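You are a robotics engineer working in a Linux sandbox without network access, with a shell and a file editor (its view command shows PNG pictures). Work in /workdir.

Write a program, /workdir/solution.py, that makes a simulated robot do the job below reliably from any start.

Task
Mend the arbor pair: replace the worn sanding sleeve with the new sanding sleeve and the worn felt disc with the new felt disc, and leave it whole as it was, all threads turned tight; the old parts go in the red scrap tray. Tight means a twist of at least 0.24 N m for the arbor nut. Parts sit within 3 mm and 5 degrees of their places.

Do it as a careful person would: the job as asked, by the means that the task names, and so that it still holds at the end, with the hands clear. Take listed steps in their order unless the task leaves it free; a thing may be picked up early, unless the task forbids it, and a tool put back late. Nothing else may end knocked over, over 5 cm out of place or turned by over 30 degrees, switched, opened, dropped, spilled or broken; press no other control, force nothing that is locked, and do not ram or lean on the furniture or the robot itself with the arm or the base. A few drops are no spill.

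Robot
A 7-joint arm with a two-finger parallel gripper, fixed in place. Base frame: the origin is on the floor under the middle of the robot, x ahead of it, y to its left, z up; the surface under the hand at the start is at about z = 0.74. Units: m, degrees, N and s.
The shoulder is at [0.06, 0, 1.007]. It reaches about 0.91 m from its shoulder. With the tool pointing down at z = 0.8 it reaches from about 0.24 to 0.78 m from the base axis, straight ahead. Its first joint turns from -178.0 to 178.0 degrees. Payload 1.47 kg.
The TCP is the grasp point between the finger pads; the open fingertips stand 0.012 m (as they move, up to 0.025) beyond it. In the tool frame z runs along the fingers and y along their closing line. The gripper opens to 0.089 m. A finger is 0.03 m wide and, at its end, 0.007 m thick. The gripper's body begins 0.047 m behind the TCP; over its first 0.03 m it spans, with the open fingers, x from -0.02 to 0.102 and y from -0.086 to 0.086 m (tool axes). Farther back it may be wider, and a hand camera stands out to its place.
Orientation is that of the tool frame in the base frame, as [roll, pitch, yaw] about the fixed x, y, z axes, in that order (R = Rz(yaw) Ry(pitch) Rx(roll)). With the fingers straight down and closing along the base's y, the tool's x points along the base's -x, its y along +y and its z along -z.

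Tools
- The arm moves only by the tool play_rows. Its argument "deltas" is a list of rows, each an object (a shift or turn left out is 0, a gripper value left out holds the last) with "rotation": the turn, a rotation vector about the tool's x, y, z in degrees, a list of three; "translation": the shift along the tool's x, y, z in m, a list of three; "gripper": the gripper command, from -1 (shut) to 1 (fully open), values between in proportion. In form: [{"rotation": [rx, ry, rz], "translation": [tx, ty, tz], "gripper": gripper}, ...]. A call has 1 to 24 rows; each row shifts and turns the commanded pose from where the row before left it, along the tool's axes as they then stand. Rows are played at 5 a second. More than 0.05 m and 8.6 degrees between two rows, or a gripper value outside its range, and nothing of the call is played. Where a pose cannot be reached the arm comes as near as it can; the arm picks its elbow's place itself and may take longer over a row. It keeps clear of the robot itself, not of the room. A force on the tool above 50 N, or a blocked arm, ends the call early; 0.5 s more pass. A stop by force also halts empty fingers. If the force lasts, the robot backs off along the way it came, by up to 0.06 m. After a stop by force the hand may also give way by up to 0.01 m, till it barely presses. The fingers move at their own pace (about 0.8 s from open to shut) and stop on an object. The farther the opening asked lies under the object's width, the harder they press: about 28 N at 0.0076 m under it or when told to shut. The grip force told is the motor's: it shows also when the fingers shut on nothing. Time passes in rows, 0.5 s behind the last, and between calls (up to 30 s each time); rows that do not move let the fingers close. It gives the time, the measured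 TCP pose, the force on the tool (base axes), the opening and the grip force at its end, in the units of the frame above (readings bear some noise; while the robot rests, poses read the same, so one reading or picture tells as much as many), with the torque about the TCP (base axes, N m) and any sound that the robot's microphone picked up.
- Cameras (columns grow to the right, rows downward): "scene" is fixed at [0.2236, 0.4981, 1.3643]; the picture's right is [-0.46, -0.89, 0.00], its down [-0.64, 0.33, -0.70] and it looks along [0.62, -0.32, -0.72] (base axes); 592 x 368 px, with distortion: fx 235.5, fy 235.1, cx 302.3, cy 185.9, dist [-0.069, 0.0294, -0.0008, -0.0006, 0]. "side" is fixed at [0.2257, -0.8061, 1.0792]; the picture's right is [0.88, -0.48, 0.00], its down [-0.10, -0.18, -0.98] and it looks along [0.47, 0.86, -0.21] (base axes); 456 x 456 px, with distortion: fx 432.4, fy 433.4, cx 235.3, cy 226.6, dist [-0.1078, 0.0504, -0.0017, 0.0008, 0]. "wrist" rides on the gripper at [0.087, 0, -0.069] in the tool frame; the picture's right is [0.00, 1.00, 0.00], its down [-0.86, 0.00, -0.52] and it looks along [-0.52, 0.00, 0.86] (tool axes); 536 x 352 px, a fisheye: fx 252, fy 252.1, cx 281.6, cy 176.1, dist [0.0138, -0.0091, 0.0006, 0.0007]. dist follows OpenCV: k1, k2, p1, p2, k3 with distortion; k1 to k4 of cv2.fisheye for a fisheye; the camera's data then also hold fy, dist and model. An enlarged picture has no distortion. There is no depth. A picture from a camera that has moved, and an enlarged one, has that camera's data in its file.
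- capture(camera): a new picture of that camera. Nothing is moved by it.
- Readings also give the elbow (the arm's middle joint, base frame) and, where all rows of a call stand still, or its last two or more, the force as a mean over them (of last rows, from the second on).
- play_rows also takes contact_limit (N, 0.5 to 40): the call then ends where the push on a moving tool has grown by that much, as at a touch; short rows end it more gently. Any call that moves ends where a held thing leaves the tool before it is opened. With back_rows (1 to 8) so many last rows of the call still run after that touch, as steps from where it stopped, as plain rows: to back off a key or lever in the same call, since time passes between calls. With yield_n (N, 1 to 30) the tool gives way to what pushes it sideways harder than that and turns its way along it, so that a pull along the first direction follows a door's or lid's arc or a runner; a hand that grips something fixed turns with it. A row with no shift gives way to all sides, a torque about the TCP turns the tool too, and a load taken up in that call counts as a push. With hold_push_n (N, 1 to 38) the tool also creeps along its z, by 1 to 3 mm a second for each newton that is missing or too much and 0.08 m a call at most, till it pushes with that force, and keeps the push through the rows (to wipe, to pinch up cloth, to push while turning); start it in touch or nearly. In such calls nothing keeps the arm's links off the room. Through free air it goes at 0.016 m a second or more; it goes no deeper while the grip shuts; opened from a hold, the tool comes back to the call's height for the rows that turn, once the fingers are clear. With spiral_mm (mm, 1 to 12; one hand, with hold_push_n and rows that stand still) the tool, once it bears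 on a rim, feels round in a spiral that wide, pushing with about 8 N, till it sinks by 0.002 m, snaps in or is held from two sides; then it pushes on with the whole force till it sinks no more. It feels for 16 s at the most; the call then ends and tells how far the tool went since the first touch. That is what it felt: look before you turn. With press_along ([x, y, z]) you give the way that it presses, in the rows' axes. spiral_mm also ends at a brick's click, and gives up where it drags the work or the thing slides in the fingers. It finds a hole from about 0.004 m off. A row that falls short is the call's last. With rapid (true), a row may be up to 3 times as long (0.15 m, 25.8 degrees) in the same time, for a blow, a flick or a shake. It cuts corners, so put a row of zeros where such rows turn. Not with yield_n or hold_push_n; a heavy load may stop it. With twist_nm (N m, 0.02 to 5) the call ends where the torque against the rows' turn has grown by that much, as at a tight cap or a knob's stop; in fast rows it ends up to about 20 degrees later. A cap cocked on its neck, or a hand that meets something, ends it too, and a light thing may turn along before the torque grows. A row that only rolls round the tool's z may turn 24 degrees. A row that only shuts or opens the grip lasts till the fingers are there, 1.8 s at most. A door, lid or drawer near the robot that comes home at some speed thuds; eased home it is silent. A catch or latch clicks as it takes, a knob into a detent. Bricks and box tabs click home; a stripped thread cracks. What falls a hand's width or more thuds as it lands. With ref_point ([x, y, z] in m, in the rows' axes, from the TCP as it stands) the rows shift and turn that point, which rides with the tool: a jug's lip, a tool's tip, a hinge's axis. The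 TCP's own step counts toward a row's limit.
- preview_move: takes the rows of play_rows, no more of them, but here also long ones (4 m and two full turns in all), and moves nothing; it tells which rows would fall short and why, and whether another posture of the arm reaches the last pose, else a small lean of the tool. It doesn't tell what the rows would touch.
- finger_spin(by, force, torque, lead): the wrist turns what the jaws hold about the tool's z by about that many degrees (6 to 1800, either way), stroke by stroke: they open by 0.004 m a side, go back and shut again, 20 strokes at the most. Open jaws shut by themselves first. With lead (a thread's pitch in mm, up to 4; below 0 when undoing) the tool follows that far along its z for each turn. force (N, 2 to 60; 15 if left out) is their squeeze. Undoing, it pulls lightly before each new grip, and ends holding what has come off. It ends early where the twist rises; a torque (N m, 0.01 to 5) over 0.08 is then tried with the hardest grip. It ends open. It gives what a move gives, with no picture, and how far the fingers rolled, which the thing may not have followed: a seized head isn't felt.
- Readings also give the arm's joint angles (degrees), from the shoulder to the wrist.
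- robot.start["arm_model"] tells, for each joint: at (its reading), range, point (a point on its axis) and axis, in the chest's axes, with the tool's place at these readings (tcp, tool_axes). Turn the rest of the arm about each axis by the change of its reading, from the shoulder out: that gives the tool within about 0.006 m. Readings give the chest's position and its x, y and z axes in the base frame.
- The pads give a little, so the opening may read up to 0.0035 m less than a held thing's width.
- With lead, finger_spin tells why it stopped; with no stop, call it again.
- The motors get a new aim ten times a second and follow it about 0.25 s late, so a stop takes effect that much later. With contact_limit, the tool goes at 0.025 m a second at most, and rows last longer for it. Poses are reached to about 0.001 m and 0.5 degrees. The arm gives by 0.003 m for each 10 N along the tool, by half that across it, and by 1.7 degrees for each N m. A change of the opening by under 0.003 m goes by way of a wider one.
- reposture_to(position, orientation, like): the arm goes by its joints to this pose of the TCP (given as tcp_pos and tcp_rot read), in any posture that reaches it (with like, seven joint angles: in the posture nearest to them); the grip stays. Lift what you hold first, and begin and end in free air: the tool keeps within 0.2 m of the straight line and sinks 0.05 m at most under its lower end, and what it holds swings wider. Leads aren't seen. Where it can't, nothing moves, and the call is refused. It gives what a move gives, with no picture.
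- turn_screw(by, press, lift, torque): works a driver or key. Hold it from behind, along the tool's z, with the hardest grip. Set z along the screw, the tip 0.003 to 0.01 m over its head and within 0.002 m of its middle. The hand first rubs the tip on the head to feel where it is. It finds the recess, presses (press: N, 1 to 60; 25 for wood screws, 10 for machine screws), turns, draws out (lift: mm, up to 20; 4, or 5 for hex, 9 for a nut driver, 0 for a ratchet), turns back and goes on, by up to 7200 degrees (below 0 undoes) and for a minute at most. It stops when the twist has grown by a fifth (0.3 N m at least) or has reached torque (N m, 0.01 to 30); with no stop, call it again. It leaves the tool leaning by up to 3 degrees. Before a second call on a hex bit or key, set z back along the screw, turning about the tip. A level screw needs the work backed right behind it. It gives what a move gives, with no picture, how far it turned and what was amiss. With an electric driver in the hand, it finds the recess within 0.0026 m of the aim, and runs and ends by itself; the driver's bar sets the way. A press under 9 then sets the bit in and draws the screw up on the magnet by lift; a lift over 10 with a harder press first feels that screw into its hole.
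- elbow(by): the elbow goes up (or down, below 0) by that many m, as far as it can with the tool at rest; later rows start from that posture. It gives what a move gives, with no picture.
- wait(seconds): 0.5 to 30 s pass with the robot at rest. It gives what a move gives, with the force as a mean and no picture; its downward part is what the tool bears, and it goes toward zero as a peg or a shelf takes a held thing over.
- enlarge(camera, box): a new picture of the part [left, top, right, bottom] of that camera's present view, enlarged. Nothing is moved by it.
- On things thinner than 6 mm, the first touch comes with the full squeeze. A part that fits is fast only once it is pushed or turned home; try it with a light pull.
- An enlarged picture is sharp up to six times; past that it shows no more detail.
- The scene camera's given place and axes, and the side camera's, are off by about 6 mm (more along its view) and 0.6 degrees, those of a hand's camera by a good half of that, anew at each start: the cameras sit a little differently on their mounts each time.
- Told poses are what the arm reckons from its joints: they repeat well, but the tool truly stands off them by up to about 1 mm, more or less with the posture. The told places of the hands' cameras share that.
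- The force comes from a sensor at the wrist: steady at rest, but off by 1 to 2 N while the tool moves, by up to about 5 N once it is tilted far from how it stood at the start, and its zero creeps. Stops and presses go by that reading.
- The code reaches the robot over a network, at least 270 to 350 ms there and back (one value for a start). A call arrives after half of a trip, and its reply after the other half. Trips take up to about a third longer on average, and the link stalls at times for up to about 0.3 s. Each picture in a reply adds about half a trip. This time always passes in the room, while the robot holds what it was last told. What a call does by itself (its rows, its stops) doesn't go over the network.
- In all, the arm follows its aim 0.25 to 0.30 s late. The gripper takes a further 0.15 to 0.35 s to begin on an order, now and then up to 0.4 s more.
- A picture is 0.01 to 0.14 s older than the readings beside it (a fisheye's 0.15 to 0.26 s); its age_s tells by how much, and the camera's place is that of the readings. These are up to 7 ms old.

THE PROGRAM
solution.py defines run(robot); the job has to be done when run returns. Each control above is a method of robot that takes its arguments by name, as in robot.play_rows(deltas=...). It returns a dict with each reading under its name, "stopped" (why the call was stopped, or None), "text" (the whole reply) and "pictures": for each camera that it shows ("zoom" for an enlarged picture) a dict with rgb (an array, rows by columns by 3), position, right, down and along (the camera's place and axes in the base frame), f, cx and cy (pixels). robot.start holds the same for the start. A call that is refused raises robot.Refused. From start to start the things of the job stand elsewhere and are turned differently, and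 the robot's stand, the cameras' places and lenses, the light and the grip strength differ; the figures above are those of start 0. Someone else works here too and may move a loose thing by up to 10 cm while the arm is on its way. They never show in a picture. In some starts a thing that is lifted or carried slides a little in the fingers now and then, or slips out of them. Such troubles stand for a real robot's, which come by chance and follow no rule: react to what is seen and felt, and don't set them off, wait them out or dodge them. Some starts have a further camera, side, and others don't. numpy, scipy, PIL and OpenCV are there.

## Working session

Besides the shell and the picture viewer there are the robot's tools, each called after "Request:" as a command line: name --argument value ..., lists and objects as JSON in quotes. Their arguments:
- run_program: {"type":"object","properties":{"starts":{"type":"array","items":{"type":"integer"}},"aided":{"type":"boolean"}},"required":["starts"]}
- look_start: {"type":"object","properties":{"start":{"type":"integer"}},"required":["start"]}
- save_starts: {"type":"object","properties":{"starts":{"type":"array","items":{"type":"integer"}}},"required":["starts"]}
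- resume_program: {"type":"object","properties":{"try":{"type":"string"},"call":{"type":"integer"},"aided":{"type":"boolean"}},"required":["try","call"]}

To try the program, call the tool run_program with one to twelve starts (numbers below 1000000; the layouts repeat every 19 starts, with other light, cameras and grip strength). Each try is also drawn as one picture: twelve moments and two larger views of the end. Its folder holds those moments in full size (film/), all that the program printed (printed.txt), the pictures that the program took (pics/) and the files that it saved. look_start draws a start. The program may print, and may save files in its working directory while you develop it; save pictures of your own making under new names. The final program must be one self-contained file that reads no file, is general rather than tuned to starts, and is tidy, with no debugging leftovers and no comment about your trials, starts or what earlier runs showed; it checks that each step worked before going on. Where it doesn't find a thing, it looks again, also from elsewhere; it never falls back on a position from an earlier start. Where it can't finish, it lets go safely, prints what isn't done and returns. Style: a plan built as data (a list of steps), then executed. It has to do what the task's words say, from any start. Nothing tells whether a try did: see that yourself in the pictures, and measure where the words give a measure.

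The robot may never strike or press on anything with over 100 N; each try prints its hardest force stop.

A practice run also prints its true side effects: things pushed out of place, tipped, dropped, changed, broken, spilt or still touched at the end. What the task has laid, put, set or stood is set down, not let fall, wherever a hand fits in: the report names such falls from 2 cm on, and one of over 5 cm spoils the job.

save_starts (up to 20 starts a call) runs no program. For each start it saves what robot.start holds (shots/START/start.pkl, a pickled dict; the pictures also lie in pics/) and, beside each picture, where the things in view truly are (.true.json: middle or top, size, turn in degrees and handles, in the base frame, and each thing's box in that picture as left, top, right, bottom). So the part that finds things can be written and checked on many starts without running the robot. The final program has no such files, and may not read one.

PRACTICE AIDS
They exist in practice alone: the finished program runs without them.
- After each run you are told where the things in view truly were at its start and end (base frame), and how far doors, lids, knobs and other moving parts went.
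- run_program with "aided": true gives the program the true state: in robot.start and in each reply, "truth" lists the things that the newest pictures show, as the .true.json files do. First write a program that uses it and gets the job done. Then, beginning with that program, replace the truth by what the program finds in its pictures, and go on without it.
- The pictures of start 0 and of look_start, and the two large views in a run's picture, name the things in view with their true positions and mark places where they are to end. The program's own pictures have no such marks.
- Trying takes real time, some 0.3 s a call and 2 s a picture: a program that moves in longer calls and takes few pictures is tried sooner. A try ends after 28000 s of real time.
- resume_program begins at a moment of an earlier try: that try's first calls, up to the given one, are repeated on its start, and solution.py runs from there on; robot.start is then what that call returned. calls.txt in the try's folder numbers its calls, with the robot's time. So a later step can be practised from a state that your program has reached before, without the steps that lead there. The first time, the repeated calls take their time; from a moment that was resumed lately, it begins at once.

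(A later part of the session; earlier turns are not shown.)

```bash
cd /workdir && cat dev/src/f_job.py
```

```text
# ---------------------------------------------------------------------------------- the work

def is_tight(twists):
    """Whether the twist is ample, or else enough and no longer growing (the fingers skid)."""
    return max(twists) > 1.6 * TWIST_NEEDED or max(twists[:-5], default=0) == max(twists) > 1.25 * TWIST_NEEDED


class Job:
    """The actions of the plan, and the handling that they share."""

    def __init__(self, robot):
        self.arm, self.bench = Arm(robot), Bench()
        self.overview = self.bare_table = None

    def travel(self, goal):
        """Go to a pose, clear of all that is known; if need be, by way of a better posture."""
        arm, bench = self.arm, self.bench
        for attempt in range(3):
            stopped = arm.glide(bench.route(arm.pose, goal, arm.hull(), arm.held), 0.03 if arm.held else 0.045)
            if not stopped and not arm.contorted:
                return
            if attempt or not stopped:
                arm.glide(bench.route(arm.pose, self.aloft(), arm.hull(), arm.held), 0.03)
                if arm.tcp[2] > bench.table + 0.22:
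                    arm.reposture(self.aloft())
        raise GiveUp("the arm was stopped on its way")

    def aloft(self):
        """A pose high over the table and clear of the work."""
        angle = azimuth(self.arm.tcp)
        return np.array([*(SHOULDER[:2] + 0.42 * heading(angle)), self.bench.table + 0.41, angle + 90, 0])

    def over_arbor(self, arbor, z):
        """The pose for work on an arbor: the camera's side of the hand is along the plate."""
        yaw = unwound(self.bench.plate.yaw, arbor.xy)
        return np.array([*arbor.xy, z, np.clip(yaw, *(azimuth(arbor.xy) + np.array(STROKE))), 0])

    # ------------------------------------------------------------------------------ looking

    def sweep(self, radius=0.48, turn=90, azimuths=SWEEP):
        """Wide pictures from an arc high over the bench."""
        arm, views = self.arm, []
        arm.grip(MAX_OPENING)
        for angle in sorted(azimuths, reverse=azimuth(arm.tcp) > np.mean(azimuths)):
            xy = SHOULDER[:2] + radius * heading(angle)
            self.travel(np.array([*xy, self.bench.table + 0.41, angle + turn, 0]))
            views.append(arm.look())
        return views

    def look_over(self, xy, turn, height, behind):
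        """A wide picture of the ground round a point, with the camera that far behind it."""
        yaw = azimuth(xy) + turn
        over = xy[:2] + (CAMERA_AT[0] - behind) * heading(yaw)
        pose = within_reach(np.array([*over, self.bench.table + height, yaw, 0]))
        while self.bench.clearance(pose[None], self.arm.hull(), self.arm.held)[0] < 0.025:
            pose = within_reach(raised(pose, 0.02))
        pose[3] = azimuth(pose) + np.clip(yaw - azimuth(pose), *TURN_RANGE)
        self.travel(pose)
        return self.arm.look()

    def open_ground(self, part):
        """The cells of the overview where a loose part might lie."""
        bench, survey = self.bench, self.overview
        allowed = survey.within(SHOULDER, 0.92) & ~survey.within(SHOULDER, 0.24)
        if bench.leaflet is not None:
            offset = survey.xy - bench.leaflet.xy
            depth, aside = offset @ heading(bench.leaflet.yaw), np.abs(offset @ heading(bench.leaflet.yaw + 90))
            allowed &= (depth < 0) | (aside > LEAFLET_SIZE[0] / 2 + 0.25 * depth)
        for arbor in bench.arbors.values():
            allowed &= ~survey.within(arbor.xy, 0.03)
        for other in bench.others(part):
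            allowed &= ~survey.within(other.centre, 0.012)
        if part.colour == "red":
            allowed &= np.abs(box_distance(survey.xy, bench.tray, TRAY_SIZE)) > 0.015
        return allowed

    def look_at(self, part, near):
        """How a part lies near a point, by an enlarged picture."""
        return self.bench.identify(self.arm.zoom(near, part.shape.radius + 0.032), part, near, 0.016)

    def inspect(self, part):
        """Look closely where a part should be; update its pose, and say whether it is there."""
        fit = self.look_at(part, part.centre)
        if fit.score > GOOD_FIT:
            part.centre, part.axis = fit.centre, fit.axis
        return fit.score > GOOD_FIT

    def confirm(self, part, fit):
        """Whether a part that was seen from afar is there indeed, by a look from just above."""
        part.centre, part.axis = fit.centre, fit.axis
        try:
            self.hover(part)
            if self.inspect(part):
                return True
        except OutOfReach:
            pass
        part.centre = None
        return False

    def search(self, part, near):
        """Look for a part that is not where it was: nearby and on its arbor, then all over the bench."""
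        bench, within, home = self.bench, self.overview.within, self.bench.home_of(part)
        part.centre, part.balked = None, []
        ground = self.open_ground(part) & (within(bench.plate.xy, 0.5) | within(near, 0.15))
        arc = sorted((SHOULDER[:2] + 0.58 * heading(angle) for angle in SWEEP), key=lambda xy: apart(xy, near))
        stations = [(near, 90, 0.22), (near, 210, 0.3)] + [(xy, turn, 0.33) for turn in (90, 40) for xy in arc]
        for xy, turn, height in stations:
            self.arm.grip(MAX_OPENING)
            view = self.look_over(xy, turn, height, 0.45 * height)
            places = [at_height(home.xy, bench.table + home.tip - 0.025)] * (apart(home.xy, xy) < 0.1)
            fits = []
            for place in (*places, *bench.suspects(view, part, ground & within(xy, 0.9 * height))):
                fits.append(self.look_at(part, place))
                if fits[-1].score > 0.68:
                    break
            fits.sort(key=lambda fit: -fit.score)
            if any(fit.score > 0.45 and self.confirm(part, fit) for fit in fits):
                return
        raise GiveUp(f"the {part.name} is not to be found within reach")

    def look_in_hand(self):
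        """Measure how the held part sits in the fingers, since it may have slid."""
        arm, shape = self.arm, self.arm.held.shape
        # In the hand's shade the part's colour does not count, and its bevels hardly show.
        part = Part(arm.held.name, shape._replace(radius=shape.radius - 0.45 * shape.bevel), None, None)
        centre, axis = arm.tcp + arm.tool @ arm.held_centre, arm.tool @ arm.held_axis
        view = arm.zoom(centre, shape.radius + 0.024)
        line = centre + np.arange(-0.006, 0.0061, 0.0007)[:, None] * arm.tool[:, 0]
        fit = fit_part(view, part, line, axis, 0.001, (0.002, 0.001, 0.0002), (0, 1), arm.tool)
        shifts = grid(0.015, 0.0015)[:, [0, 2, 1]] @ arm.tool.T
        leans = Rotation.from_rotvec(np.radians(np.arange(-36, 37, 6))[:, None] * arm.tool[:, 1]).apply(axis)
        slid = fit_part(view, part, np.repeat(centre + shifts, len(leans), 0), np.tile(leans, (len(shifts), 1)),
                        0.0015, (0.003, 0.001, 0.003), (1, 4), arm.tool)
        if slid.score > fit.score + 0.06:
            fit = slid
        if fit.score > GOOD_FIT:
            arm.held_centre = (fit.centre - arm.tcp) @ arm.tool * [1, 0, 1]
            arm.held_axis = unit(fit.axis @ arm.tool * [1, 0, 1])
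        return fit.score > GOOD_FIT

    def locate_tray(self):
        """Look at the tray until two looks agree on its place, since it is loose too."""
        bench = self.bench
        for turn, height in ((90, 0.16), (90, 0.19), (150, 0.26), (40, 0.33), (90, 0.3)):
            view = self.look_over(bench.tray.xy, turn, height, 0.35 * height)
            spot = fit_tray(view, Survey([view], bench.table).tray(bench.tray.xy, 0.2), bench.table)
            if spot.score < 0.4:
                continue
            shift = spot.xy - bench.tray.xy
            for other in bench.others(self.arm.held):
                if box_distance(other.centre, bench.tray, TRAY_SIZE) < 0:
                    other.centre[:2] += shift
            bench.tray = spot
            if np.hypot(*shift) < 0.015:
                return
        raise GiveUp("the scrap tray is not to be found")

    # ------------------------------------------------------------------------------ gripping

    def grasp_pose(self, part):
        """Where the hand is to shut on a part: across its axis, with room round the hand."""
        bench, shape = self.bench, part.shape
        arbor, flat = bench.arbor_under(part.centre), slant(part.axis) < 8
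        if arbor is not None and flat:
            z = part.centre[2] - shape.height / 2 + shape.hold + tip_length(2 * shape.radius)
            return np.array([*part.centre[:2], *self.over_arbor(arbor, z)[2:]])
        yaws = azimuth(part.centre) + np.arange(TURN_RANGE[0], TURN_RANGE[1] + 1, 10)
        if not flat:
            yaws = [unwound(bearing(part.axis) + half, part.centre) for half in (0, 180)]
        poses = combinations([0], [0], [0], yaws, np.arange(-57 if shape.collar else -36, 37, 3))
        tools = tool_frames(poses)
        off_middle = np.interp(poses[:, 4], [-57, -36, -20, 20], [-0.011, -0.008, -0.008, 0.008])
        dip = (0.015 - np.abs(off_middle)) * np.abs(np.sin(np.radians(poses[:, 4])))
        depth = shape.height / 2 - shape.hold if flat else 0.007
        poses[:, :2] = part.centre[:2]
        poses[:, 2] = part.centre[2] - np.minimum(depth, half_extent(shape, part.axis) - 0.0015 - dip)
        poses[:, :3] -= tip_length(2 * shape.radius) * tools[..., 2] + off_middle[:, None] * tools[..., 0]
        askew = part.tilt(-np.einsum("i,nij->nj", part.axis, tools))
        change = np.abs(poses[:, 3] - self.arm.pose[3]) * (apart(self.arm.tcp, part.centre) < 0.04)
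        costs = askew + 5 * (askew > 2) + 0.03 * change
        for yaw in part.balked:
            costs += 12 * np.cos(np.radians(poses[:, 3] - yaw)) ** 8
        return bench.choose(poses, costs, hand_points(2 * shape.radius + 0.016), part)

    def hover(self, part):
        """Go over a part, ready to grip it and with the camera on it."""
        pose, opening = self.grasp_pose(part), 2 * part.shape.radius + 0.016
        if abs(self.arm.opening - opening) > 0.003:
            self.arm.grip(opening)
        arbor = self.bench.arbor_under(part.centre)
        top = max(part.centre[2] + half_extent(part.shape, part.axis), self.bench.table + 0.018)
        z = top + 0.055 if arbor is None else max(top + 0.055, self.bench.table + arbor.tip + 0.035)
        self.travel(within_reach(raised(pose, z - pose[2])))

    def locate(self, part):
        """Hover over a part until two looks agree on its pose, since it may be moved meanwhile."""
        for _ in range(8):
            before = part.centre.copy()
            self.hover(part)
            if not self.inspect(part):
                self.search(part, before)
            elif np.linalg.norm(part.centre - before) < 0.004:
                return
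        raise GiveUp(f"the {part.name} does not lie still")

    def reach_round(self, part, pose):
        """Bring the open fingers down round a part, or as far as what lies beside it allows."""
        arm, top = self.arm, part.centre[2] + half_extent(part.shape, part.axis)
        above = raised(pose, top + 0.034 - pose[2])
        self.travel(above)
        arm.settle(above)
        if not arm.feel_down(pose, 0.004, 6) or arm.tcp[2] < pose[2] + 0.003:
            arm.settle(pose)
        elif arm.tcp[2] - tip_length(arm.opening) < top - 0.0045 and self.bench.arbor_under(part.centre) is None:
            arm.glide(raised(arm.pose, tip_length(2 * part.shape.radius) - tip_length(arm.opening) + 0.001), 0.002)
        else:
            part.balked.append(pose[3])
            arm.glide(raised(above, 0.015), 0.02)
            raise Lost(f"the hand met something on its way down to the {part.name}")

    def shut_on(self, part):
        arm = self.arm
        arm.grip(2 * part.shape.radius - part.shape.squeeze)
        if not -min(0.0055, 0.7 * part.shape.squeeze) < arm.opening - 2 * part.shape.radius < 0.003:
            arm.grip(2 * part.shape.radius + 0.016)
            arm.rise(0.05)
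            raise Lost(f"the fingers did not close round the {part.name}")
        arm.held_centre = (part.centre - arm.tcp) @ arm.tool * [1, 0, 1]
        arm.held, arm.held_axis, part.balked = part, unit(part.axis @ arm.tool * [1, 0, 1]), []

    def lift(self):
        """Raise the held part off the table, or off its shaft."""
        arm, part = self.arm, self.arm.held
        arbor = self.bench.arbor_under(part.centre)
        foot = part.centre[2] - half_extent(part.shape, part.axis)
        goal = raised(arm.pose, 0.03 if arbor is None else max(self.bench.table + arbor.tip + 0.016 - foot, 0.01))
        for limit in (10, 20):
            if not arm.glide(goal, 0.005, contact_limit=limit):
                return
        raise GiveUp(f"the {part.name} is stuck")

    def take(self, part):
        """Get a part into the hand, from wherever it is."""
        self.locate(part)
        arbor = self.bench.arbor_under(part.centre)
        if arbor is not None and part is arbor.nut and part.tilt() < 8:
            self.unscrew(arbor)
        else:
            self.reach_round(part, self.grasp_pose(part))
            self.shut_on(part)
        self.lift()

    # ------------------------------------------------------------------------------ putting down

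    def set_down(self, spots, costs):
        """Stand the held part on the best of some spots, as upright as the hand allows."""
        arm, bench, part = self.arm, self.bench, self.arm.held
        choice = combinations(range(len(spots)), range(TURN_RANGE[0] + 10, TURN_RANGE[1], 20), range(-44, 37, 4))
        index = choice[:, 0].astype(int)
        bearings = np.array([azimuth(spot) for spot in spots])
        poses = np.c_[spots[index], bearings[index] + choice[:, 1], choice[:, 2]]
        tools = tool_frames(poses)
        axes = tools @ arm.held_axis
        poses[:, :3] += half_extent(part.shape, axes)[:, None] * UP - tools @ arm.held_centre
        pose = bench.choose(poses, costs[index] + part.tilt(axes), arm.hull(2 * part.shape.radius + 0.014), part)
        self.travel(raised(pose, 0.032))
        arm.settle(raised(pose, 0.032))
        touched = arm.feel_down(raised(pose, 0.008), 0.004) or arm.feel_down(raised(pose, -0.012))
        if not touched or arm.tcp[2] > pose[2] + 0.018:
            arm.glide(raised(pose, 0.05), 0.01)
            return False
        arm.let_go()
        if slant(part.axis) < 55:
            part.centre[2] = bench.floor_at(part.centre) + part.shape.height / 2
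            part.axis = np.sign(part.axis[2]) * UP
        arm.rise(0.036)
        return True

    def put_on_table(self):
        """Stand the held part on bare table nearby, clear of everything else."""
        bench, part = self.bench, self.arm.held
        spots = self.overview.plane(0)[self.bare_table & self.overview.within(SHOULDER, 0.665)]
        spots = spots[np.linalg.norm(spots[:, :2] - SHOULDER[:2], axis=1) > 0.35][::17]
        room = np.minimum(box_distance(spots, bench.plate, PLATE_SIZE) - 0.02,
< truncated lines 285-294 >
...rt.name}")

    def put_in_tray(self):
        """Stand the held part in the tray; the first one goes to an end, to leave room for the next."""
        bench, part = self.bench, self.arm.held
        for _ in range(3):
            self.locate_tray()
            self.look_in_hand()
            room = np.array(TRAY_SIZE[:2]) / 2 - TRAY_WALL - part.shape.radius - 0.011
            places = combinations(np.linspace(-1, 1, 7) * room[0], np.linspace(-1, 1, 3) * room[1])
            xy = bench.tray.xy + places @ np.array([heading(bench.tray.yaw), heading(bench.tray.yaw + 90)])
            first = all(box_distance(other.centre, bench.tray, TRAY_SIZE) > 0 for other in bench.others(part))
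            costs = 1000 * first * (room[0] - np.abs(places[:, 0])) + 30 * np.abs(places[:, 1])
            if self.set_down(np.c_[xy, np.full(len(xy), bench.table + TRAY_FLOOR)], costs):
                return
        raise GiveUp(f"the {part.name} cannot be set into the tray")

    def slide_on(self, arbor, rest):
        """Slide the held part down an arbor till its underside is rest over the table; true if done."""
        arm, bench, part = self.arm, self.bench, self.arm.held
        entry = part.seat + part.shape.height if part.shape is SLEEVE else arbor.tip

        def pose_at(height):
            axis = arm.held_axis * np.sign(arm.held_axis[2])
            tilt = np.degrees(np.arcsin(axis[0]))
            pose = self.over_arbor(arbor, bench.table + height + part.shape.height / 2)
            pose[4] = tilt if abs(tilt) > 3 else 0
            pose[:3] -= tool_frames(pose) @ arm.held_centre
            return pose

        for _ in range(2):
            self.travel(pose_at(arbor.tip + 0.018))
            if not self.look_in_hand() or part.tilt(-arm.held_axis) > 9:
                return False
            arm.glide(pose_at(arbor.tip + 0.012), 0.01)
            arm.settle(pose_at(arbor.tip + 0.012))
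            for height, pace in ((entry + 0.005, 0.005), (entry - 0.004, 0.0015), (rest + 0.005, 0.005),
                                 (rest - 0.005, 0.0015)):
                if pose_at(height)[2] < arm.tcp[2] - 0.001 and arm.feel_down(pose_at(height), pace):
                    break
            for _ in range(3):
                if arm.tcp[2] < pose_at(rest)[2] + 0.0035:
                    return True
                arm.play([{}] * 3, hold_push_n=5, spiral_mm=5)
            arm.glide(raised(arm.pose, pose_at(arbor.tip + 0.016)[2] - arm.tcp[2]), 0.005, contact_limit=20)
        return False

    def put_on_arbor(self, arbor, rest):
        """Leave the held part on an arbor; if it sits badly in the fingers, stand it on the table."""
        arm, part = self.arm, self.arm.held
        if part.tilt(-arm.held_axis) > 9 or not self.slide_on(arbor, rest):
            self.put_on_table()
            raise Lost(f"the {part.name} does not sit straight in the fingers")
        arm.let_go()
        part.centre, part.axis = at_height(arbor.xy, self.bench.table + rest + part.shape.height / 2), UP

    # ------------------------------------------------------------------------------ the nuts

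    def nut_pose(self, arbor, turn):
        z = arbor.nut.centre[2] - NUT.height / 2 + NUT.hold + tip_length(2 * NUT.radius)
        return np.array([*arbor.xy, z, azimuth(arbor.xy) + turn, 0])

    def nut_holds(self):
        """Whether the gripped nut resists a light pull, so is on its thread."""
        arm, pose = self.arm, self.arm.pose
        for _ in range(3):
            height = arm.tcp[2]
            stopped = arm.glide(raised(pose, 0.005), 0.001, contact_limit=3)
            holds = stopped and arm.tcp[2] < min(height + 0.0005, pose[2] + 0.0025)
            if holds or not stopped:
                break
        arm.glide(pose, 0.002, contact_limit=12)
        return holds

    def unscrew(self, arbor):
        """Undo the nut, stroke by stroke, until it comes free in the fingers."""
        arm, nut, stroke = self.arm, arbor.nut, STROKE[1] - STROKE[0]
        free_at = self.bench.table + arbor.tip - 0.0085 + NUT.height / 2
        self.reach_round(nut, self.nut_pose(arbor, STROKE[0]))
        for _ in range(18):
            self.shut_on(nut)
            arm.roll(-stroke, 10, THREAD_PITCH)
            if nut.centre[2] > free_at and not self.nut_holds():
                return
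            arm.let_go()
            arm.wind(STROKE[0])
            arm.settle(self.nut_pose(arbor, STROKE[0]))
        raise GiveUp("the nut does not come off")

    def run_down(self, arbor):
        """Catch the thread with the nut and turn it down lightly until it seats."""
        arm, nut, stroke = self.arm, arbor.nut, STROKE[1] - STROKE[0]
        arm.settle(self.nut_pose(arbor, arm.turn))
        for _ in range(3):
            arm.wind(STROKE[1])
            arm.settle(self.nut_pose(arbor, STROKE[1]))
            self.shut_on(nut)
            arm.roll(stroke, 10, THREAD_PITCH, hold_push_n=3)
            caught = self.nut_holds()
            arm.let_go()
            if caught:
                break
        else:
            raise Lost("the nut does not catch its thread")
        for _ in range(14):
            arm.wind(STROKE[1])
            arm.grip(2 * NUT.radius - 0.004)
            seated = arm.roll(stroke, 10, THREAD_PITCH, twist_nm=0.1)
            arm.grip(2 * NUT.radius + 0.012)
            nut.centre[2] = arm.tcp[2] - tip_length(2 * NUT.radius) - NUT.hold + NUT.height / 2
            if seated and nut.centre[2] < self.bench.seat_of(nut, arbor)[2] + 0.003:
                return
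        raise Lost("the nut does not run down to its seat")

    # ------------------------------------------------------------------------------ the actions

    def survey(self):
        """Find the arbors, the tray, the leaflet and the new parts."""
        arm, bench = self.arm, self.bench
        arm.reposture(self.aloft())
        views = []
        for route in ({}, {"radius": 0.52, "turn": 60, "azimuths": (-95, -68, -42, -17, 8, 35)}):
            views += self.sweep(**route)
            self.overview = survey = Survey(views, bench.table)
            arm.grey = arm.grey * survey.table_tint()
            for view in views:
                view.grey = arm.grey
            plate = survey.arbor_pair(*bench.arbors.values())
            tray, leaflet = survey.tray(plate.xy, 0.55), survey.leaflet(plate.xy)
            if plate.score > GOOD_FIT and tray.score > 0.6:
                break
        else:
            raise GiveUp("the arbor pair and the scrap tray are not to be found")
        bench.plate, bench.tray, bench.leaflet = plate, tray, leaflet if leaflet.score > 0.4 else None
        for arbor, side in zip(bench.arbors.values(), (0.5, -0.5)):
            arbor.xy = plate.xy + side * ARBOR_SPACING * heading(plate.yaw)
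        self.take_stock()

    def take_stock(self):
        """Enter the parts on the arbors, the new parts and the bare table from the overview."""
        bench, survey = self.bench, self.overview
        for arbor in bench.arbors.values():
            for part in arbor.parts.values():
                part.centre = bench.seat_of(part, arbor)
            allowed = self.open_ground(arbor.spare) & survey.within(bench.plate.xy, 0.65)
            allowed &= box_distance(survey.xy, bench.tray, TRAY_SIZE) > 0
            arbor.spare.centre = survey.find(arbor.spare, allowed)
        self.bare_table = cv2.blur(survey.map("table", 0), (21, 21)) > 0.85

    def measure(self):
        """Find both shafts, the table's height and the camera's mount, from all round and by touch."""
        arm, bench, looks = self.arm, self.bench, []
        sand, buff = bench.arbors.values()
        for arbor, turn, height in ((sand, 90, 0.1), (sand, 50, 0.05), (sand, 140, 0.05), (sand, 230, 0.05),
                                    (buff, 230, 0.05), (buff, 90, 0.05)):
            pose = np.array([*arbor.xy, bench.table + arbor.tip + height, azimuth(arbor.xy) + turn, 0])
            self.travel(within_reach(pose))
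            centre = bench.seat_of(arbor.nut, arbor)
            view = arm.zoom(centre, 0.05)
            fit = fit_upright(view, arbor.nut, centre, 0.022, 0.0015, rise=0.008)
            fit = fit_upright(view, arbor.nut, fit.centre, 0.002, rise=0.008)
            if fit.score > GOOD_FIT:
                looks.append((arbor is buff, view, fit.centre))
        if len(looks) < 4 or len({look[0] for look in looks}) < 2:
            raise GiveUp("the arbor nuts are not seen well enough")
        self.adjust(looks)
        arm.grip(0)
        tip = self.over_arbor(buff, bench.table + buff.tip + tip_length(0))
        self.travel(raised(tip, 0.012))
        if not arm.feel_down(raised(tip, -0.012), 0.001, 2.5):
            raise GiveUp("the shaft's tip is not where it was seen")
        bench.table += arm.tcp[2] - tip[2]
        arm.glide(raised(tip, 0.03), 0.01)
        self.adjust(looks)
        self.overview.table = bench.table
        for view in self.overview.views:
            view.remount(arm.mount)
        bench.plate = Spot((sand.xy + buff.xy) / 2, bearing(sand.xy - buff.xy), bench.plate.score)
        bench.tray = self.overview.tray(bench.tray.xy, 0.05)
        self.take_stock()
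        for spare in (sand.spare, buff.spare):
            if spare.centre is None:
                self.search(spare, at_height(bench.plate.xy, bench.table))

    def adjust(self, looks):
        """Least squares for the camera's mount and both arbors, from where the nuts seemed to be."""
        arbors = list(self.bench.arbors.values())
        matrix, target = [np.eye(10)[:6] / np.repeat([0.005, 0.007], 3)[:, None]], [np.zeros(6)]
        for index, view, seen in looks:
            ray = seen - view.eye
            weight = (np.eye(3) - 0.67 * np.outer(unit(ray), unit(ray))) / 0.0002
            places = np.zeros((3, 4))
            places[:2, 2 * index:2 * index + 2] = np.eye(2)
            matrix.append(weight @ np.hstack([-view.tool, np.cross(ray, view.tool.T).T, places]))
            target.append(weight @ (seen - self.bench.seat_of(arbors[index].nut, arbors[index]) * UP))
        solution = np.linalg.lstsq(np.vstack(matrix), np.concatenate(target), rcond=None)[0]
        self.arm.mount, arbors[0].xy, arbors[1].xy = solution[:6], solution[6:8], solution[8:]

    def bring(self, part, put, arrived):
        """Take a part and put it, again and again if need be, until a look shows it has arrived."""
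        for _ in range(12):
            try:
                self.take(part)
                put()
            except Slipped as trouble:
                print(f"Looking for it: {trouble}.")
                self.arm.grip(2 * part.shape.radius + 0.016)
                self.arm.rise(0.05)
                self.search(part, part.centre)
                continue
            except Lost as trouble:
                print(f"Taking it anew: {trouble}.")
            self.locate(part)
            if arrived():
                return
        raise GiveUp(f"the {part.name} could not be put in its place")

    def is_aside(self, part):
        gap = min(box_distance(part.centre, self.bench.plate, LUGS_SIZE) - 0.02,
                  box_distance(part.centre, self.bench.tray, TRAY_SIZE))
        return gap > part.shape.radius and part.tilt() < 8

    def is_seated(self, part, arbor):
        offset = np.linalg.norm(part.centre - self.bench.seat_of(part, arbor))
        return offset < 0.003 and part.tilt() < 5

    def lay_aside(self, arbor, part):
        self.bring(part, self.put_on_table, lambda: self.is_aside(part))

    def scrap(self, arbor, part):
        self.bring(part, self.put_in_tray, lambda: box_distance(part.centre, self.bench.tray, TRAY_SIZE) < -0.015)

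    def fit(self, arbor, part):
        self.bring(part, lambda: self.put_on_arbor(arbor, part.seat), lambda: self.is_seated(part, arbor))

    def screw_on(self, arbor, part):
        def put():
            self.put_on_arbor(arbor, arbor.tip - 0.007)
            self.run_down(arbor)
            self.arm.rise(0.035)
        self.bring(part, put, lambda: self.is_seated(part, arbor))

    def tighten(self, arbor, part):
        """Turn the nut on in small steps, until it is seen to resist with well over the twist needed."""
        arm, twists = self.arm, [0.0]
        part.centre = self.bench.seat_of(part, arbor)
        self.reach_round(part, self.nut_pose(arbor, 200))
        for _ in range(4):
            zero = arm.reply["torque"][2]
            self.shut_on(part)
            while arm.turn > STROKE[0] and not is_tight(twists):
                arm.roll(5, 2, THREAD_PITCH)
                twists.append(arm.reply["torque"][2] - zero)
            arm.let_go()
            if is_tight(twists):
                break
            arm.wind(200)
        arm.rise(0.04)
        if max(twists) < TWIST_NEEDED:
            raise GiveUp("the nut does not get tight")
        print(f"The nut is tight, at {max(twists):.2f} N m.")

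    def stand_clear(self):
        """Put down whatever is held and take the hand away from the work."""
        arm = self.arm
        if arm.held is not None:
            try:
                if self.bench.arbor_under(arm.held.centre) is None:
                    self.put_on_table()
            except (GiveUp, Lost):
                arm.feel_down(raised(arm.pose, -0.15), 0.004)
        arm.held = None
        arm.grip(max(arm.opening + 0.014, 0.05))
        arm.rise(0.06, 0.01, contact_limit=10)
        self.travel(self.aloft())


# ---------------------------------------------------------------------------------- the plan

Step = namedtuple("Step", "action arbor part", defaults=(None, None))


def make_plan():
    plan = [Step("survey"), Step("measure")]
    for arbor, stack in STACKS.items():
        worn, *kept, nut = (name for name, _, _ in stack)
        plan += [Step("lay_aside", arbor, name) for name in (nut, *reversed(kept))]
        plan += [Step("scrap", arbor, worn)]
        plan += [Step("fit", arbor, name) for name in (SPARES[arbor][0], *kept)]
        plan += [Step("screw_on", arbor, nut), Step("tighten", arbor, nut)]
    return plan


def describe(step):
    words = step.action.replace("_", " ")
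    return words if step.part is None else f"{words} the {step.part} ({step.arbor} arbor)"


def run(robot):
    job, plan = Job(robot), make_plan()
    try:
        while plan:
            step = plan[0]
            arbor = job.bench.arbors.get(step.arbor)
            getattr(job, step.action)(*(() if arbor is None else (arbor, arbor.parts[step.part])))
            plan.pop(0)
        print("Both arbors are mended and tight, and the old parts are in the scrap tray.")
    except (GiveUp, Lost, robot.Refused) as trouble:
        print(f"Stopping: {trouble}. Not done: {'; '.join(map(describe, plan))}.")
    try:
        job.stand_clear()
    except (GiveUp, Lost, robot.Refused) as trouble:
        print(f"The hand is not clear of the work: {trouble}.")
```

```bash
cd /workdir && cat dev/src/d_bench.py && sed -n 280,297p dev/src/f_job.py
```

```text
# ---------------------------------------------------------------------------------- room to move
# A pose is [x, y, z, yaw, pitch] of the TCP: the camera looks along yaw, and with a pitch above
# zero the fingers lean that way too.

def tool_frames(poses):
    angles = np.stack([poses[..., 3], -poses[..., 4]], -1)
    return Rotation.from_euler("ZY", angles, degrees=True).as_matrix() * [-1, 1, -1]


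def unwound(yaw, point):
    """The same yaw, counted so that the wrist gets there within its range."""
    return azimuth(point) + (yaw - azimuth(point) + 20) % 360 - 20


def raised(pose, by):
    return pose + np.array([0, 0, by, 0, 0])


def overreach(poses):
    """How far the wrist would have to stand beyond what the arm spans with ease."""
    axis = tool_frames(poses)[..., 2]
    flange = poses[..., :3] - 0.247 * axis - SHOULDER
    along = (flange * axis).sum(-1)
    across = np.linalg.norm(flange - along[..., None] * axis, axis=-1)
    return np.hypot(along, across - 0.076) - 0.628


def within_reach(poses):
    """The poses, drawn in toward the shoulder as far as the arm needs."""
    poses = poses.copy()
    for _ in range(3):
        poses[..., :2] -= np.maximum(overreach(poses), 0)[..., None] * unit(poses[..., :2] - SHOULDER[:2])
    return poses


def hand_points(opening):
    """Points on the skin of the hand, in the tool frame."""
    tip, half = tip_length(opening), opening / 2
    fingers = [combinations([-0.015, 0, 0.015], [half + out, -half - out], [z]) for out, z in
               ((0, tip), (0.008, tip), (0.011, tip - 0.015), (0.014, tip - 0.032), (0.027, -0.028))]
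    body = combinations(np.linspace(-0.02, 0.102, 8), np.linspace(-0.086, 0.086, 11), [-0.047])
    back = combinations(np.linspace(-0.045, 0.115, 4), np.linspace(-0.09, 0.09, 4), [-0.085])
    wrist = combinations([-0.07, 0, 0.07], [-0.07, 0, 0.07], [-0.15, -0.24])
    return np.vstack([*fingers, body, back, wrist])


def part_points(shape, centre, axis):
    """Points on both rims of a part."""
    sideways = np.linalg.svd(axis[None])[2][1:]
    rim = shape.radius * heading(np.arange(0, 360, 30)).T @ sideways
    return np.vstack([centre + rim + side * shape.height * axis for side in (-0.5, 0.5)])


def box_distance(points, spot, size):
    """How far the points lie outside a rectangle, seen from above (below zero: inside)."""
    offset = points[..., :2] - spot.xy
    return np.maximum(np.abs(offset @ heading(spot.yaw)) - size[0] / 2,
                      np.abs(offset @ heading(spot.yaw + 90)) - size[1] / 2)


class Bench:
    """What stands on the table, as far as it is known."""

    def __init__(self):
        self.table = TABLE_GUESS
        self.plate = self.tray = self.leaflet = None
        self.arbors = {name: Arbor(name) for name in STACKS}

    def others(self, part):
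        return [other for arbor in self.arbors.values() for other in arbor.parts.values()
                if other is not part and other.centre is not None]

    def seat_of(self, part, arbor):
        """Where the part's centre is when it sits in its place."""
        return at_height(arbor.xy, self.table + part.seat + part.shape.height / 2)

    def arbor_under(self, point):
        """The arbor that a point is over, or None."""
        return next((arbor for arbor in self.arbors.values() if apart(arbor.xy, point) < 0.024), None)

    def home_of(self, part):
        return next(arbor for arbor in self.arbors.values() if part in arbor.parts.values())

    def floor_at(self, xy):
        if box_distance(xy, self.plate, PLATE_SIZE) < 0:
            return self.table + PLATE_SIZE[2]
        return self.table + TRAY_FLOOR * (box_distance(xy, self.tray, TRAY_SIZE) < 0)

    def leaflet_distance(self, points):
        """The leaflet stands like a tent."""
        if self.leaflet is None:
            return np.ones(points.shape[:-1])
        length, depth, height = LEAFLET_SIZE
        offset = points[..., :2] - self.leaflet.xy
        out, up = unit(np.array([height, depth / 2]))
        roof = (np.abs(offset @ heading(self.leaflet.yaw) - depth / 2) - depth / 2) * out
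        return np.maximum(roof + (points[..., 2] - self.table) * up,
                          np.abs(offset @ heading(self.leaflet.yaw + 90)) - length / 2) - 0.004

    def solids(self, points, part):
        """For all things but that part and the leaflet: how far the points lie beside it, and its height."""
        posts = [(other.centre, other.shape.radius + other.shape.height / 2 * np.hypot(*other.axis[:2]),
                  other.centre[2] + half_extent(other.shape, other.axis) - self.table)
                 for other in self.others(part)]
        if self.plate is not None:
            yield box_distance(points, self.plate, PLATE_SIZE), PLATE_SIZE[2]
            yield box_distance(points, self.plate, LUGS_SIZE), LUGS_SIZE[2]
            yield np.abs(box_distance(points, self.tray, TRAY_SIZE) + TRAY_WALL / 2) - TRAY_WALL / 2, TRAY_SIZE[2]
            for arbor in self.arbors.values():
                posts += [(arbor.xy, 0.009, arbor.tip), (arbor.xy, 0.025, STACK_FOOT)]
            posts.append((self.arbors["sand"].xy, SLEEVE.bore, STACK_FOOT + SLEEVE.height))
        for xy, radius, top in posts:
            yield np.linalg.norm(points[..., :2] - xy[:2], axis=-1) - radius, top

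    def clearance(self, poses, hull, part=None):
        """For each pose, the least gap between a hull (tool frame) and all things but that part."""
        points = poses[:, None, :3] + np.einsum("nij,mj->nmi", tool_frames(poses), hull)
        z = points[..., 2] - self.table
        gaps = [z + 0.02 * (hull[:, 2] > -0.04), self.leaflet_distance(points)]
        return np.min(gaps + [np.maximum(beside, z - top) for beside, top in self.solids(points, part)], (0, 2))

    def resting(self, part, places, axes):
        """Centres and axes of a part that is lowered at each place, in each attitude, until it rests."""
        inner = part.shape._replace(radius=min(part.shape.bore + 0.006, part.shape.radius))
        skin = np.array([np.vstack([part_points(shape, 0, axis) for shape in (part.shape, inner)]) for axis in axes])
        points = places[:, None, None] + skin
        ground = TRAY_FLOOR * (box_distance(points, self.tray, TRAY_SIZE) < 0)
        for beside, top in self.solids(points, part):
            ground = np.maximum(ground, top * (beside < -0.003))
        centres = np.repeat(places, len(axes), 0)
        centres[:, 2] = self.table + (ground - skin[..., 2]).max(-1).ravel()
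        return centres, np.tile(axes, (len(places), 1))

    def suspects(self, view, part, allowed):
        """The places in a wide picture that look most like a part, upright or lying."""
        survey, width = Survey([view], self.table), int(2 * part.shape.radius / Survey.CELL) + 1
        tinged = cv2.blur(survey.map(part.colour, part.shape.height * 0.6), (width, width)) > 0.08
        places, axes = survey.plane(0)[tinged & allowed], attitudes()[[0, *range(-12, 0)]]
        if len(places) == 0:
            return
        batches = [self.resting(part, batch, axes) for batch in np.array_split(places, len(places) // 300 + 1)]
        centres, axes = (np.vstack(column) for column in zip(*batches))
        scores = rate(view, part, centres, axes, 0.002)
        for _ in range(4):
            centre = centres[scores.argmax()]
            if scores.max() > 0.3:
                yield centre
            scores[np.linalg.norm(centres - centre, axis=1) < 0.025] = 0

    def identify(self, view, part, near, reach):
        """How a part lies near a point, by a picture: as it should if that suits, else in any way it can."""
        arbor, flat = self.home_of(part), part.either_way(UP)
        at_home = self.arbor_under(near) is arbor
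        if at_home:
            proper = fit_upright(view, part, self.seat_of(part, arbor), 0.002, rise=0.0007)
        else:
            proper = fit_part(view, part, *self.resting(part, near + grid(reach, 0.001), flat), 0.001, (0.003, 0.003, 0))
        if proper.score > 0.68:
            return proper
        poses = [self.resting(part, near + grid(reach, 0.004), part.either_way(attitudes()))]
        if at_home:
            lowest = self.resting(part, at_height(arbor.xy, 0)[None], UP[None])[0][0, 2]
            places = np.vstack([at_height(arbor.xy, z) + grid(0.004, 0.002)
                                for z in np.arange(lowest, max(lowest, self.table + arbor.tip) + 0.02, 0.003)])
            leans = part.either_way(attitudes()[:21])
            poses.append((np.repeat(places, len(leans), 0), np.tile(leans, (len(places), 1))))
        odd = max((fit_tumbled(view, part, *some) for some in poses), key=lambda fit: fit.score)
        return odd._replace(score=odd.score - 0.03) if odd.score > proper.score + 0.06 else proper

    def choose(self, poses, costs, hull, part):
        """The cheapest of some poses, counting reach, the wrist's range and a lack of room."""
        turns = poses[:, 3] - np.degrees(np.arctan2(poses[:, 1] - SHOULDER[1], poses[:, 0] - SHOULDER[0]))
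        usable = (turns > TURN_RANGE[0] - 1) & (turns < TURN_RANGE[1] + 1)
        usable &= (overreach(poses) < 0) & (overreach(raised(poses, 0.05)) < 0.003)
        # Fingers that lean far outward would come into line with the forearm, where the wrist flips over.
        radii = np.linalg.norm(poses[:, :2] - SHOULDER[:2], axis=1)
        usable &= poses[:, 4] * np.cos(np.radians(turns)) < np.interp(radii, [0.4, 0.7, 0.8], [8, 26, 37])
        poses, costs = poses[usable], (costs + 0.02 * np.abs(turns - 90))[usable]
        order, best, lowest = costs.argsort(), None, np.inf
        for first in range(0, len(order), 200):
            batch = order[first:first + 200]
            if costs[batch[0]] >= lowest:
                break
            room = self.clearance(poses[batch], hull, part)
            totals = costs[batch] + 700 * np.maximum(0.013 - room, 0) + 8000 * np.maximum(0.004 - room, 0)
            if totals.min() < lowest:
                best, lowest = poses[batch[totals.argmin()]], totals.min()
        if best is None:
            raise OutOfReach(f"the place for the {part.name} is out of reach")
        return best

    def route(self, start, goal, hull, part):
        """Poses from start to goal that keep low, but over everything in the way."""
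        def polar(pose):
            return np.array([apart(pose, SHOULDER), azimuth(pose), *pose[2:]])

        span = max(apart(start, goal) / 0.012, np.abs(goal[3:] - start[3:]).max() / 6)
        path = np.linspace(polar(start), polar(goal), int(span) + 2)
        path[:, :2] = SHOULDER[:2] + path[:, :1] * heading(path[:, 1]).T
        path[:, 2] = min(start[2], goal[2])
        for _ in range(40):
            path = within_reach(path)
            lowest = path[:, 2] + (tool_frames(path)[:, 2] @ hull.T).min(1)
            tight = (self.clearance(path, hull, part) < 0.014) | (lowest < self.table + 0.03)
            if not tight.any():
                break
            path[tight, 2] += 0.007
        along = np.r_[0, np.cumsum(np.hypot(*np.diff(path[:, :2], axis=0).T) + 0.002)]
        path[[0, -1], 2] = np.maximum(path[[0, -1], 2], [start[2], goal[2]])
        peaks = np.max([np.roll(np.pad(path[:, 2], 1), shift)[1:-1] for shift in (-1, 0, 1)], 0)
        path[:, 2] = (peaks - 0.8 * np.abs(along[:, None] - along)).max(1)
        return np.vstack([within_reach(path), goal])


        """Stand the held part on bare table nearby, clear of everything else."""
        bench, part = self.bench, self.arm.held
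        spots = self.overview.plane(0)[self.bare_table & self.overview.within(SHOULDER, 0.665)]
        spots = spots[np.linalg.norm(spots[:, :2] - SHOULDER[:2], axis=1) > 0.35][::17]
        room = np.minimum(box_distance(spots, bench.plate, PLATE_SIZE) - 0.02,
                          np.minimum(box_distance(spots, bench.tray, TRAY_SIZE), bench.leaflet_distance(spots) - 0.1))
        for other in bench.others(part):
            room = np.minimum(room, np.linalg.norm(spots[:, :2] - other.centre[:2], axis=1) - other.shape.radius)
        costs = 50 * np.linalg.norm(spots[:, :2] - part.centre[:2], axis=1) + 1000 * np.maximum(0.07 - room, 0)
        for _ in range(3):
            best = costs.argsort()[:25]
            if self.set_down(spots[best], costs[best]):
                return
            costs += 100 * (np.linalg.norm(spots[:, :2] - part.centre[:2], axis=1) < 0.08)
        raise GiveUp(f"no place was found for the {part.name}")

    def put_in_tray(self):
        """Stand the held part in the tray; the first one goes to an end, to leave room for the next."""
```

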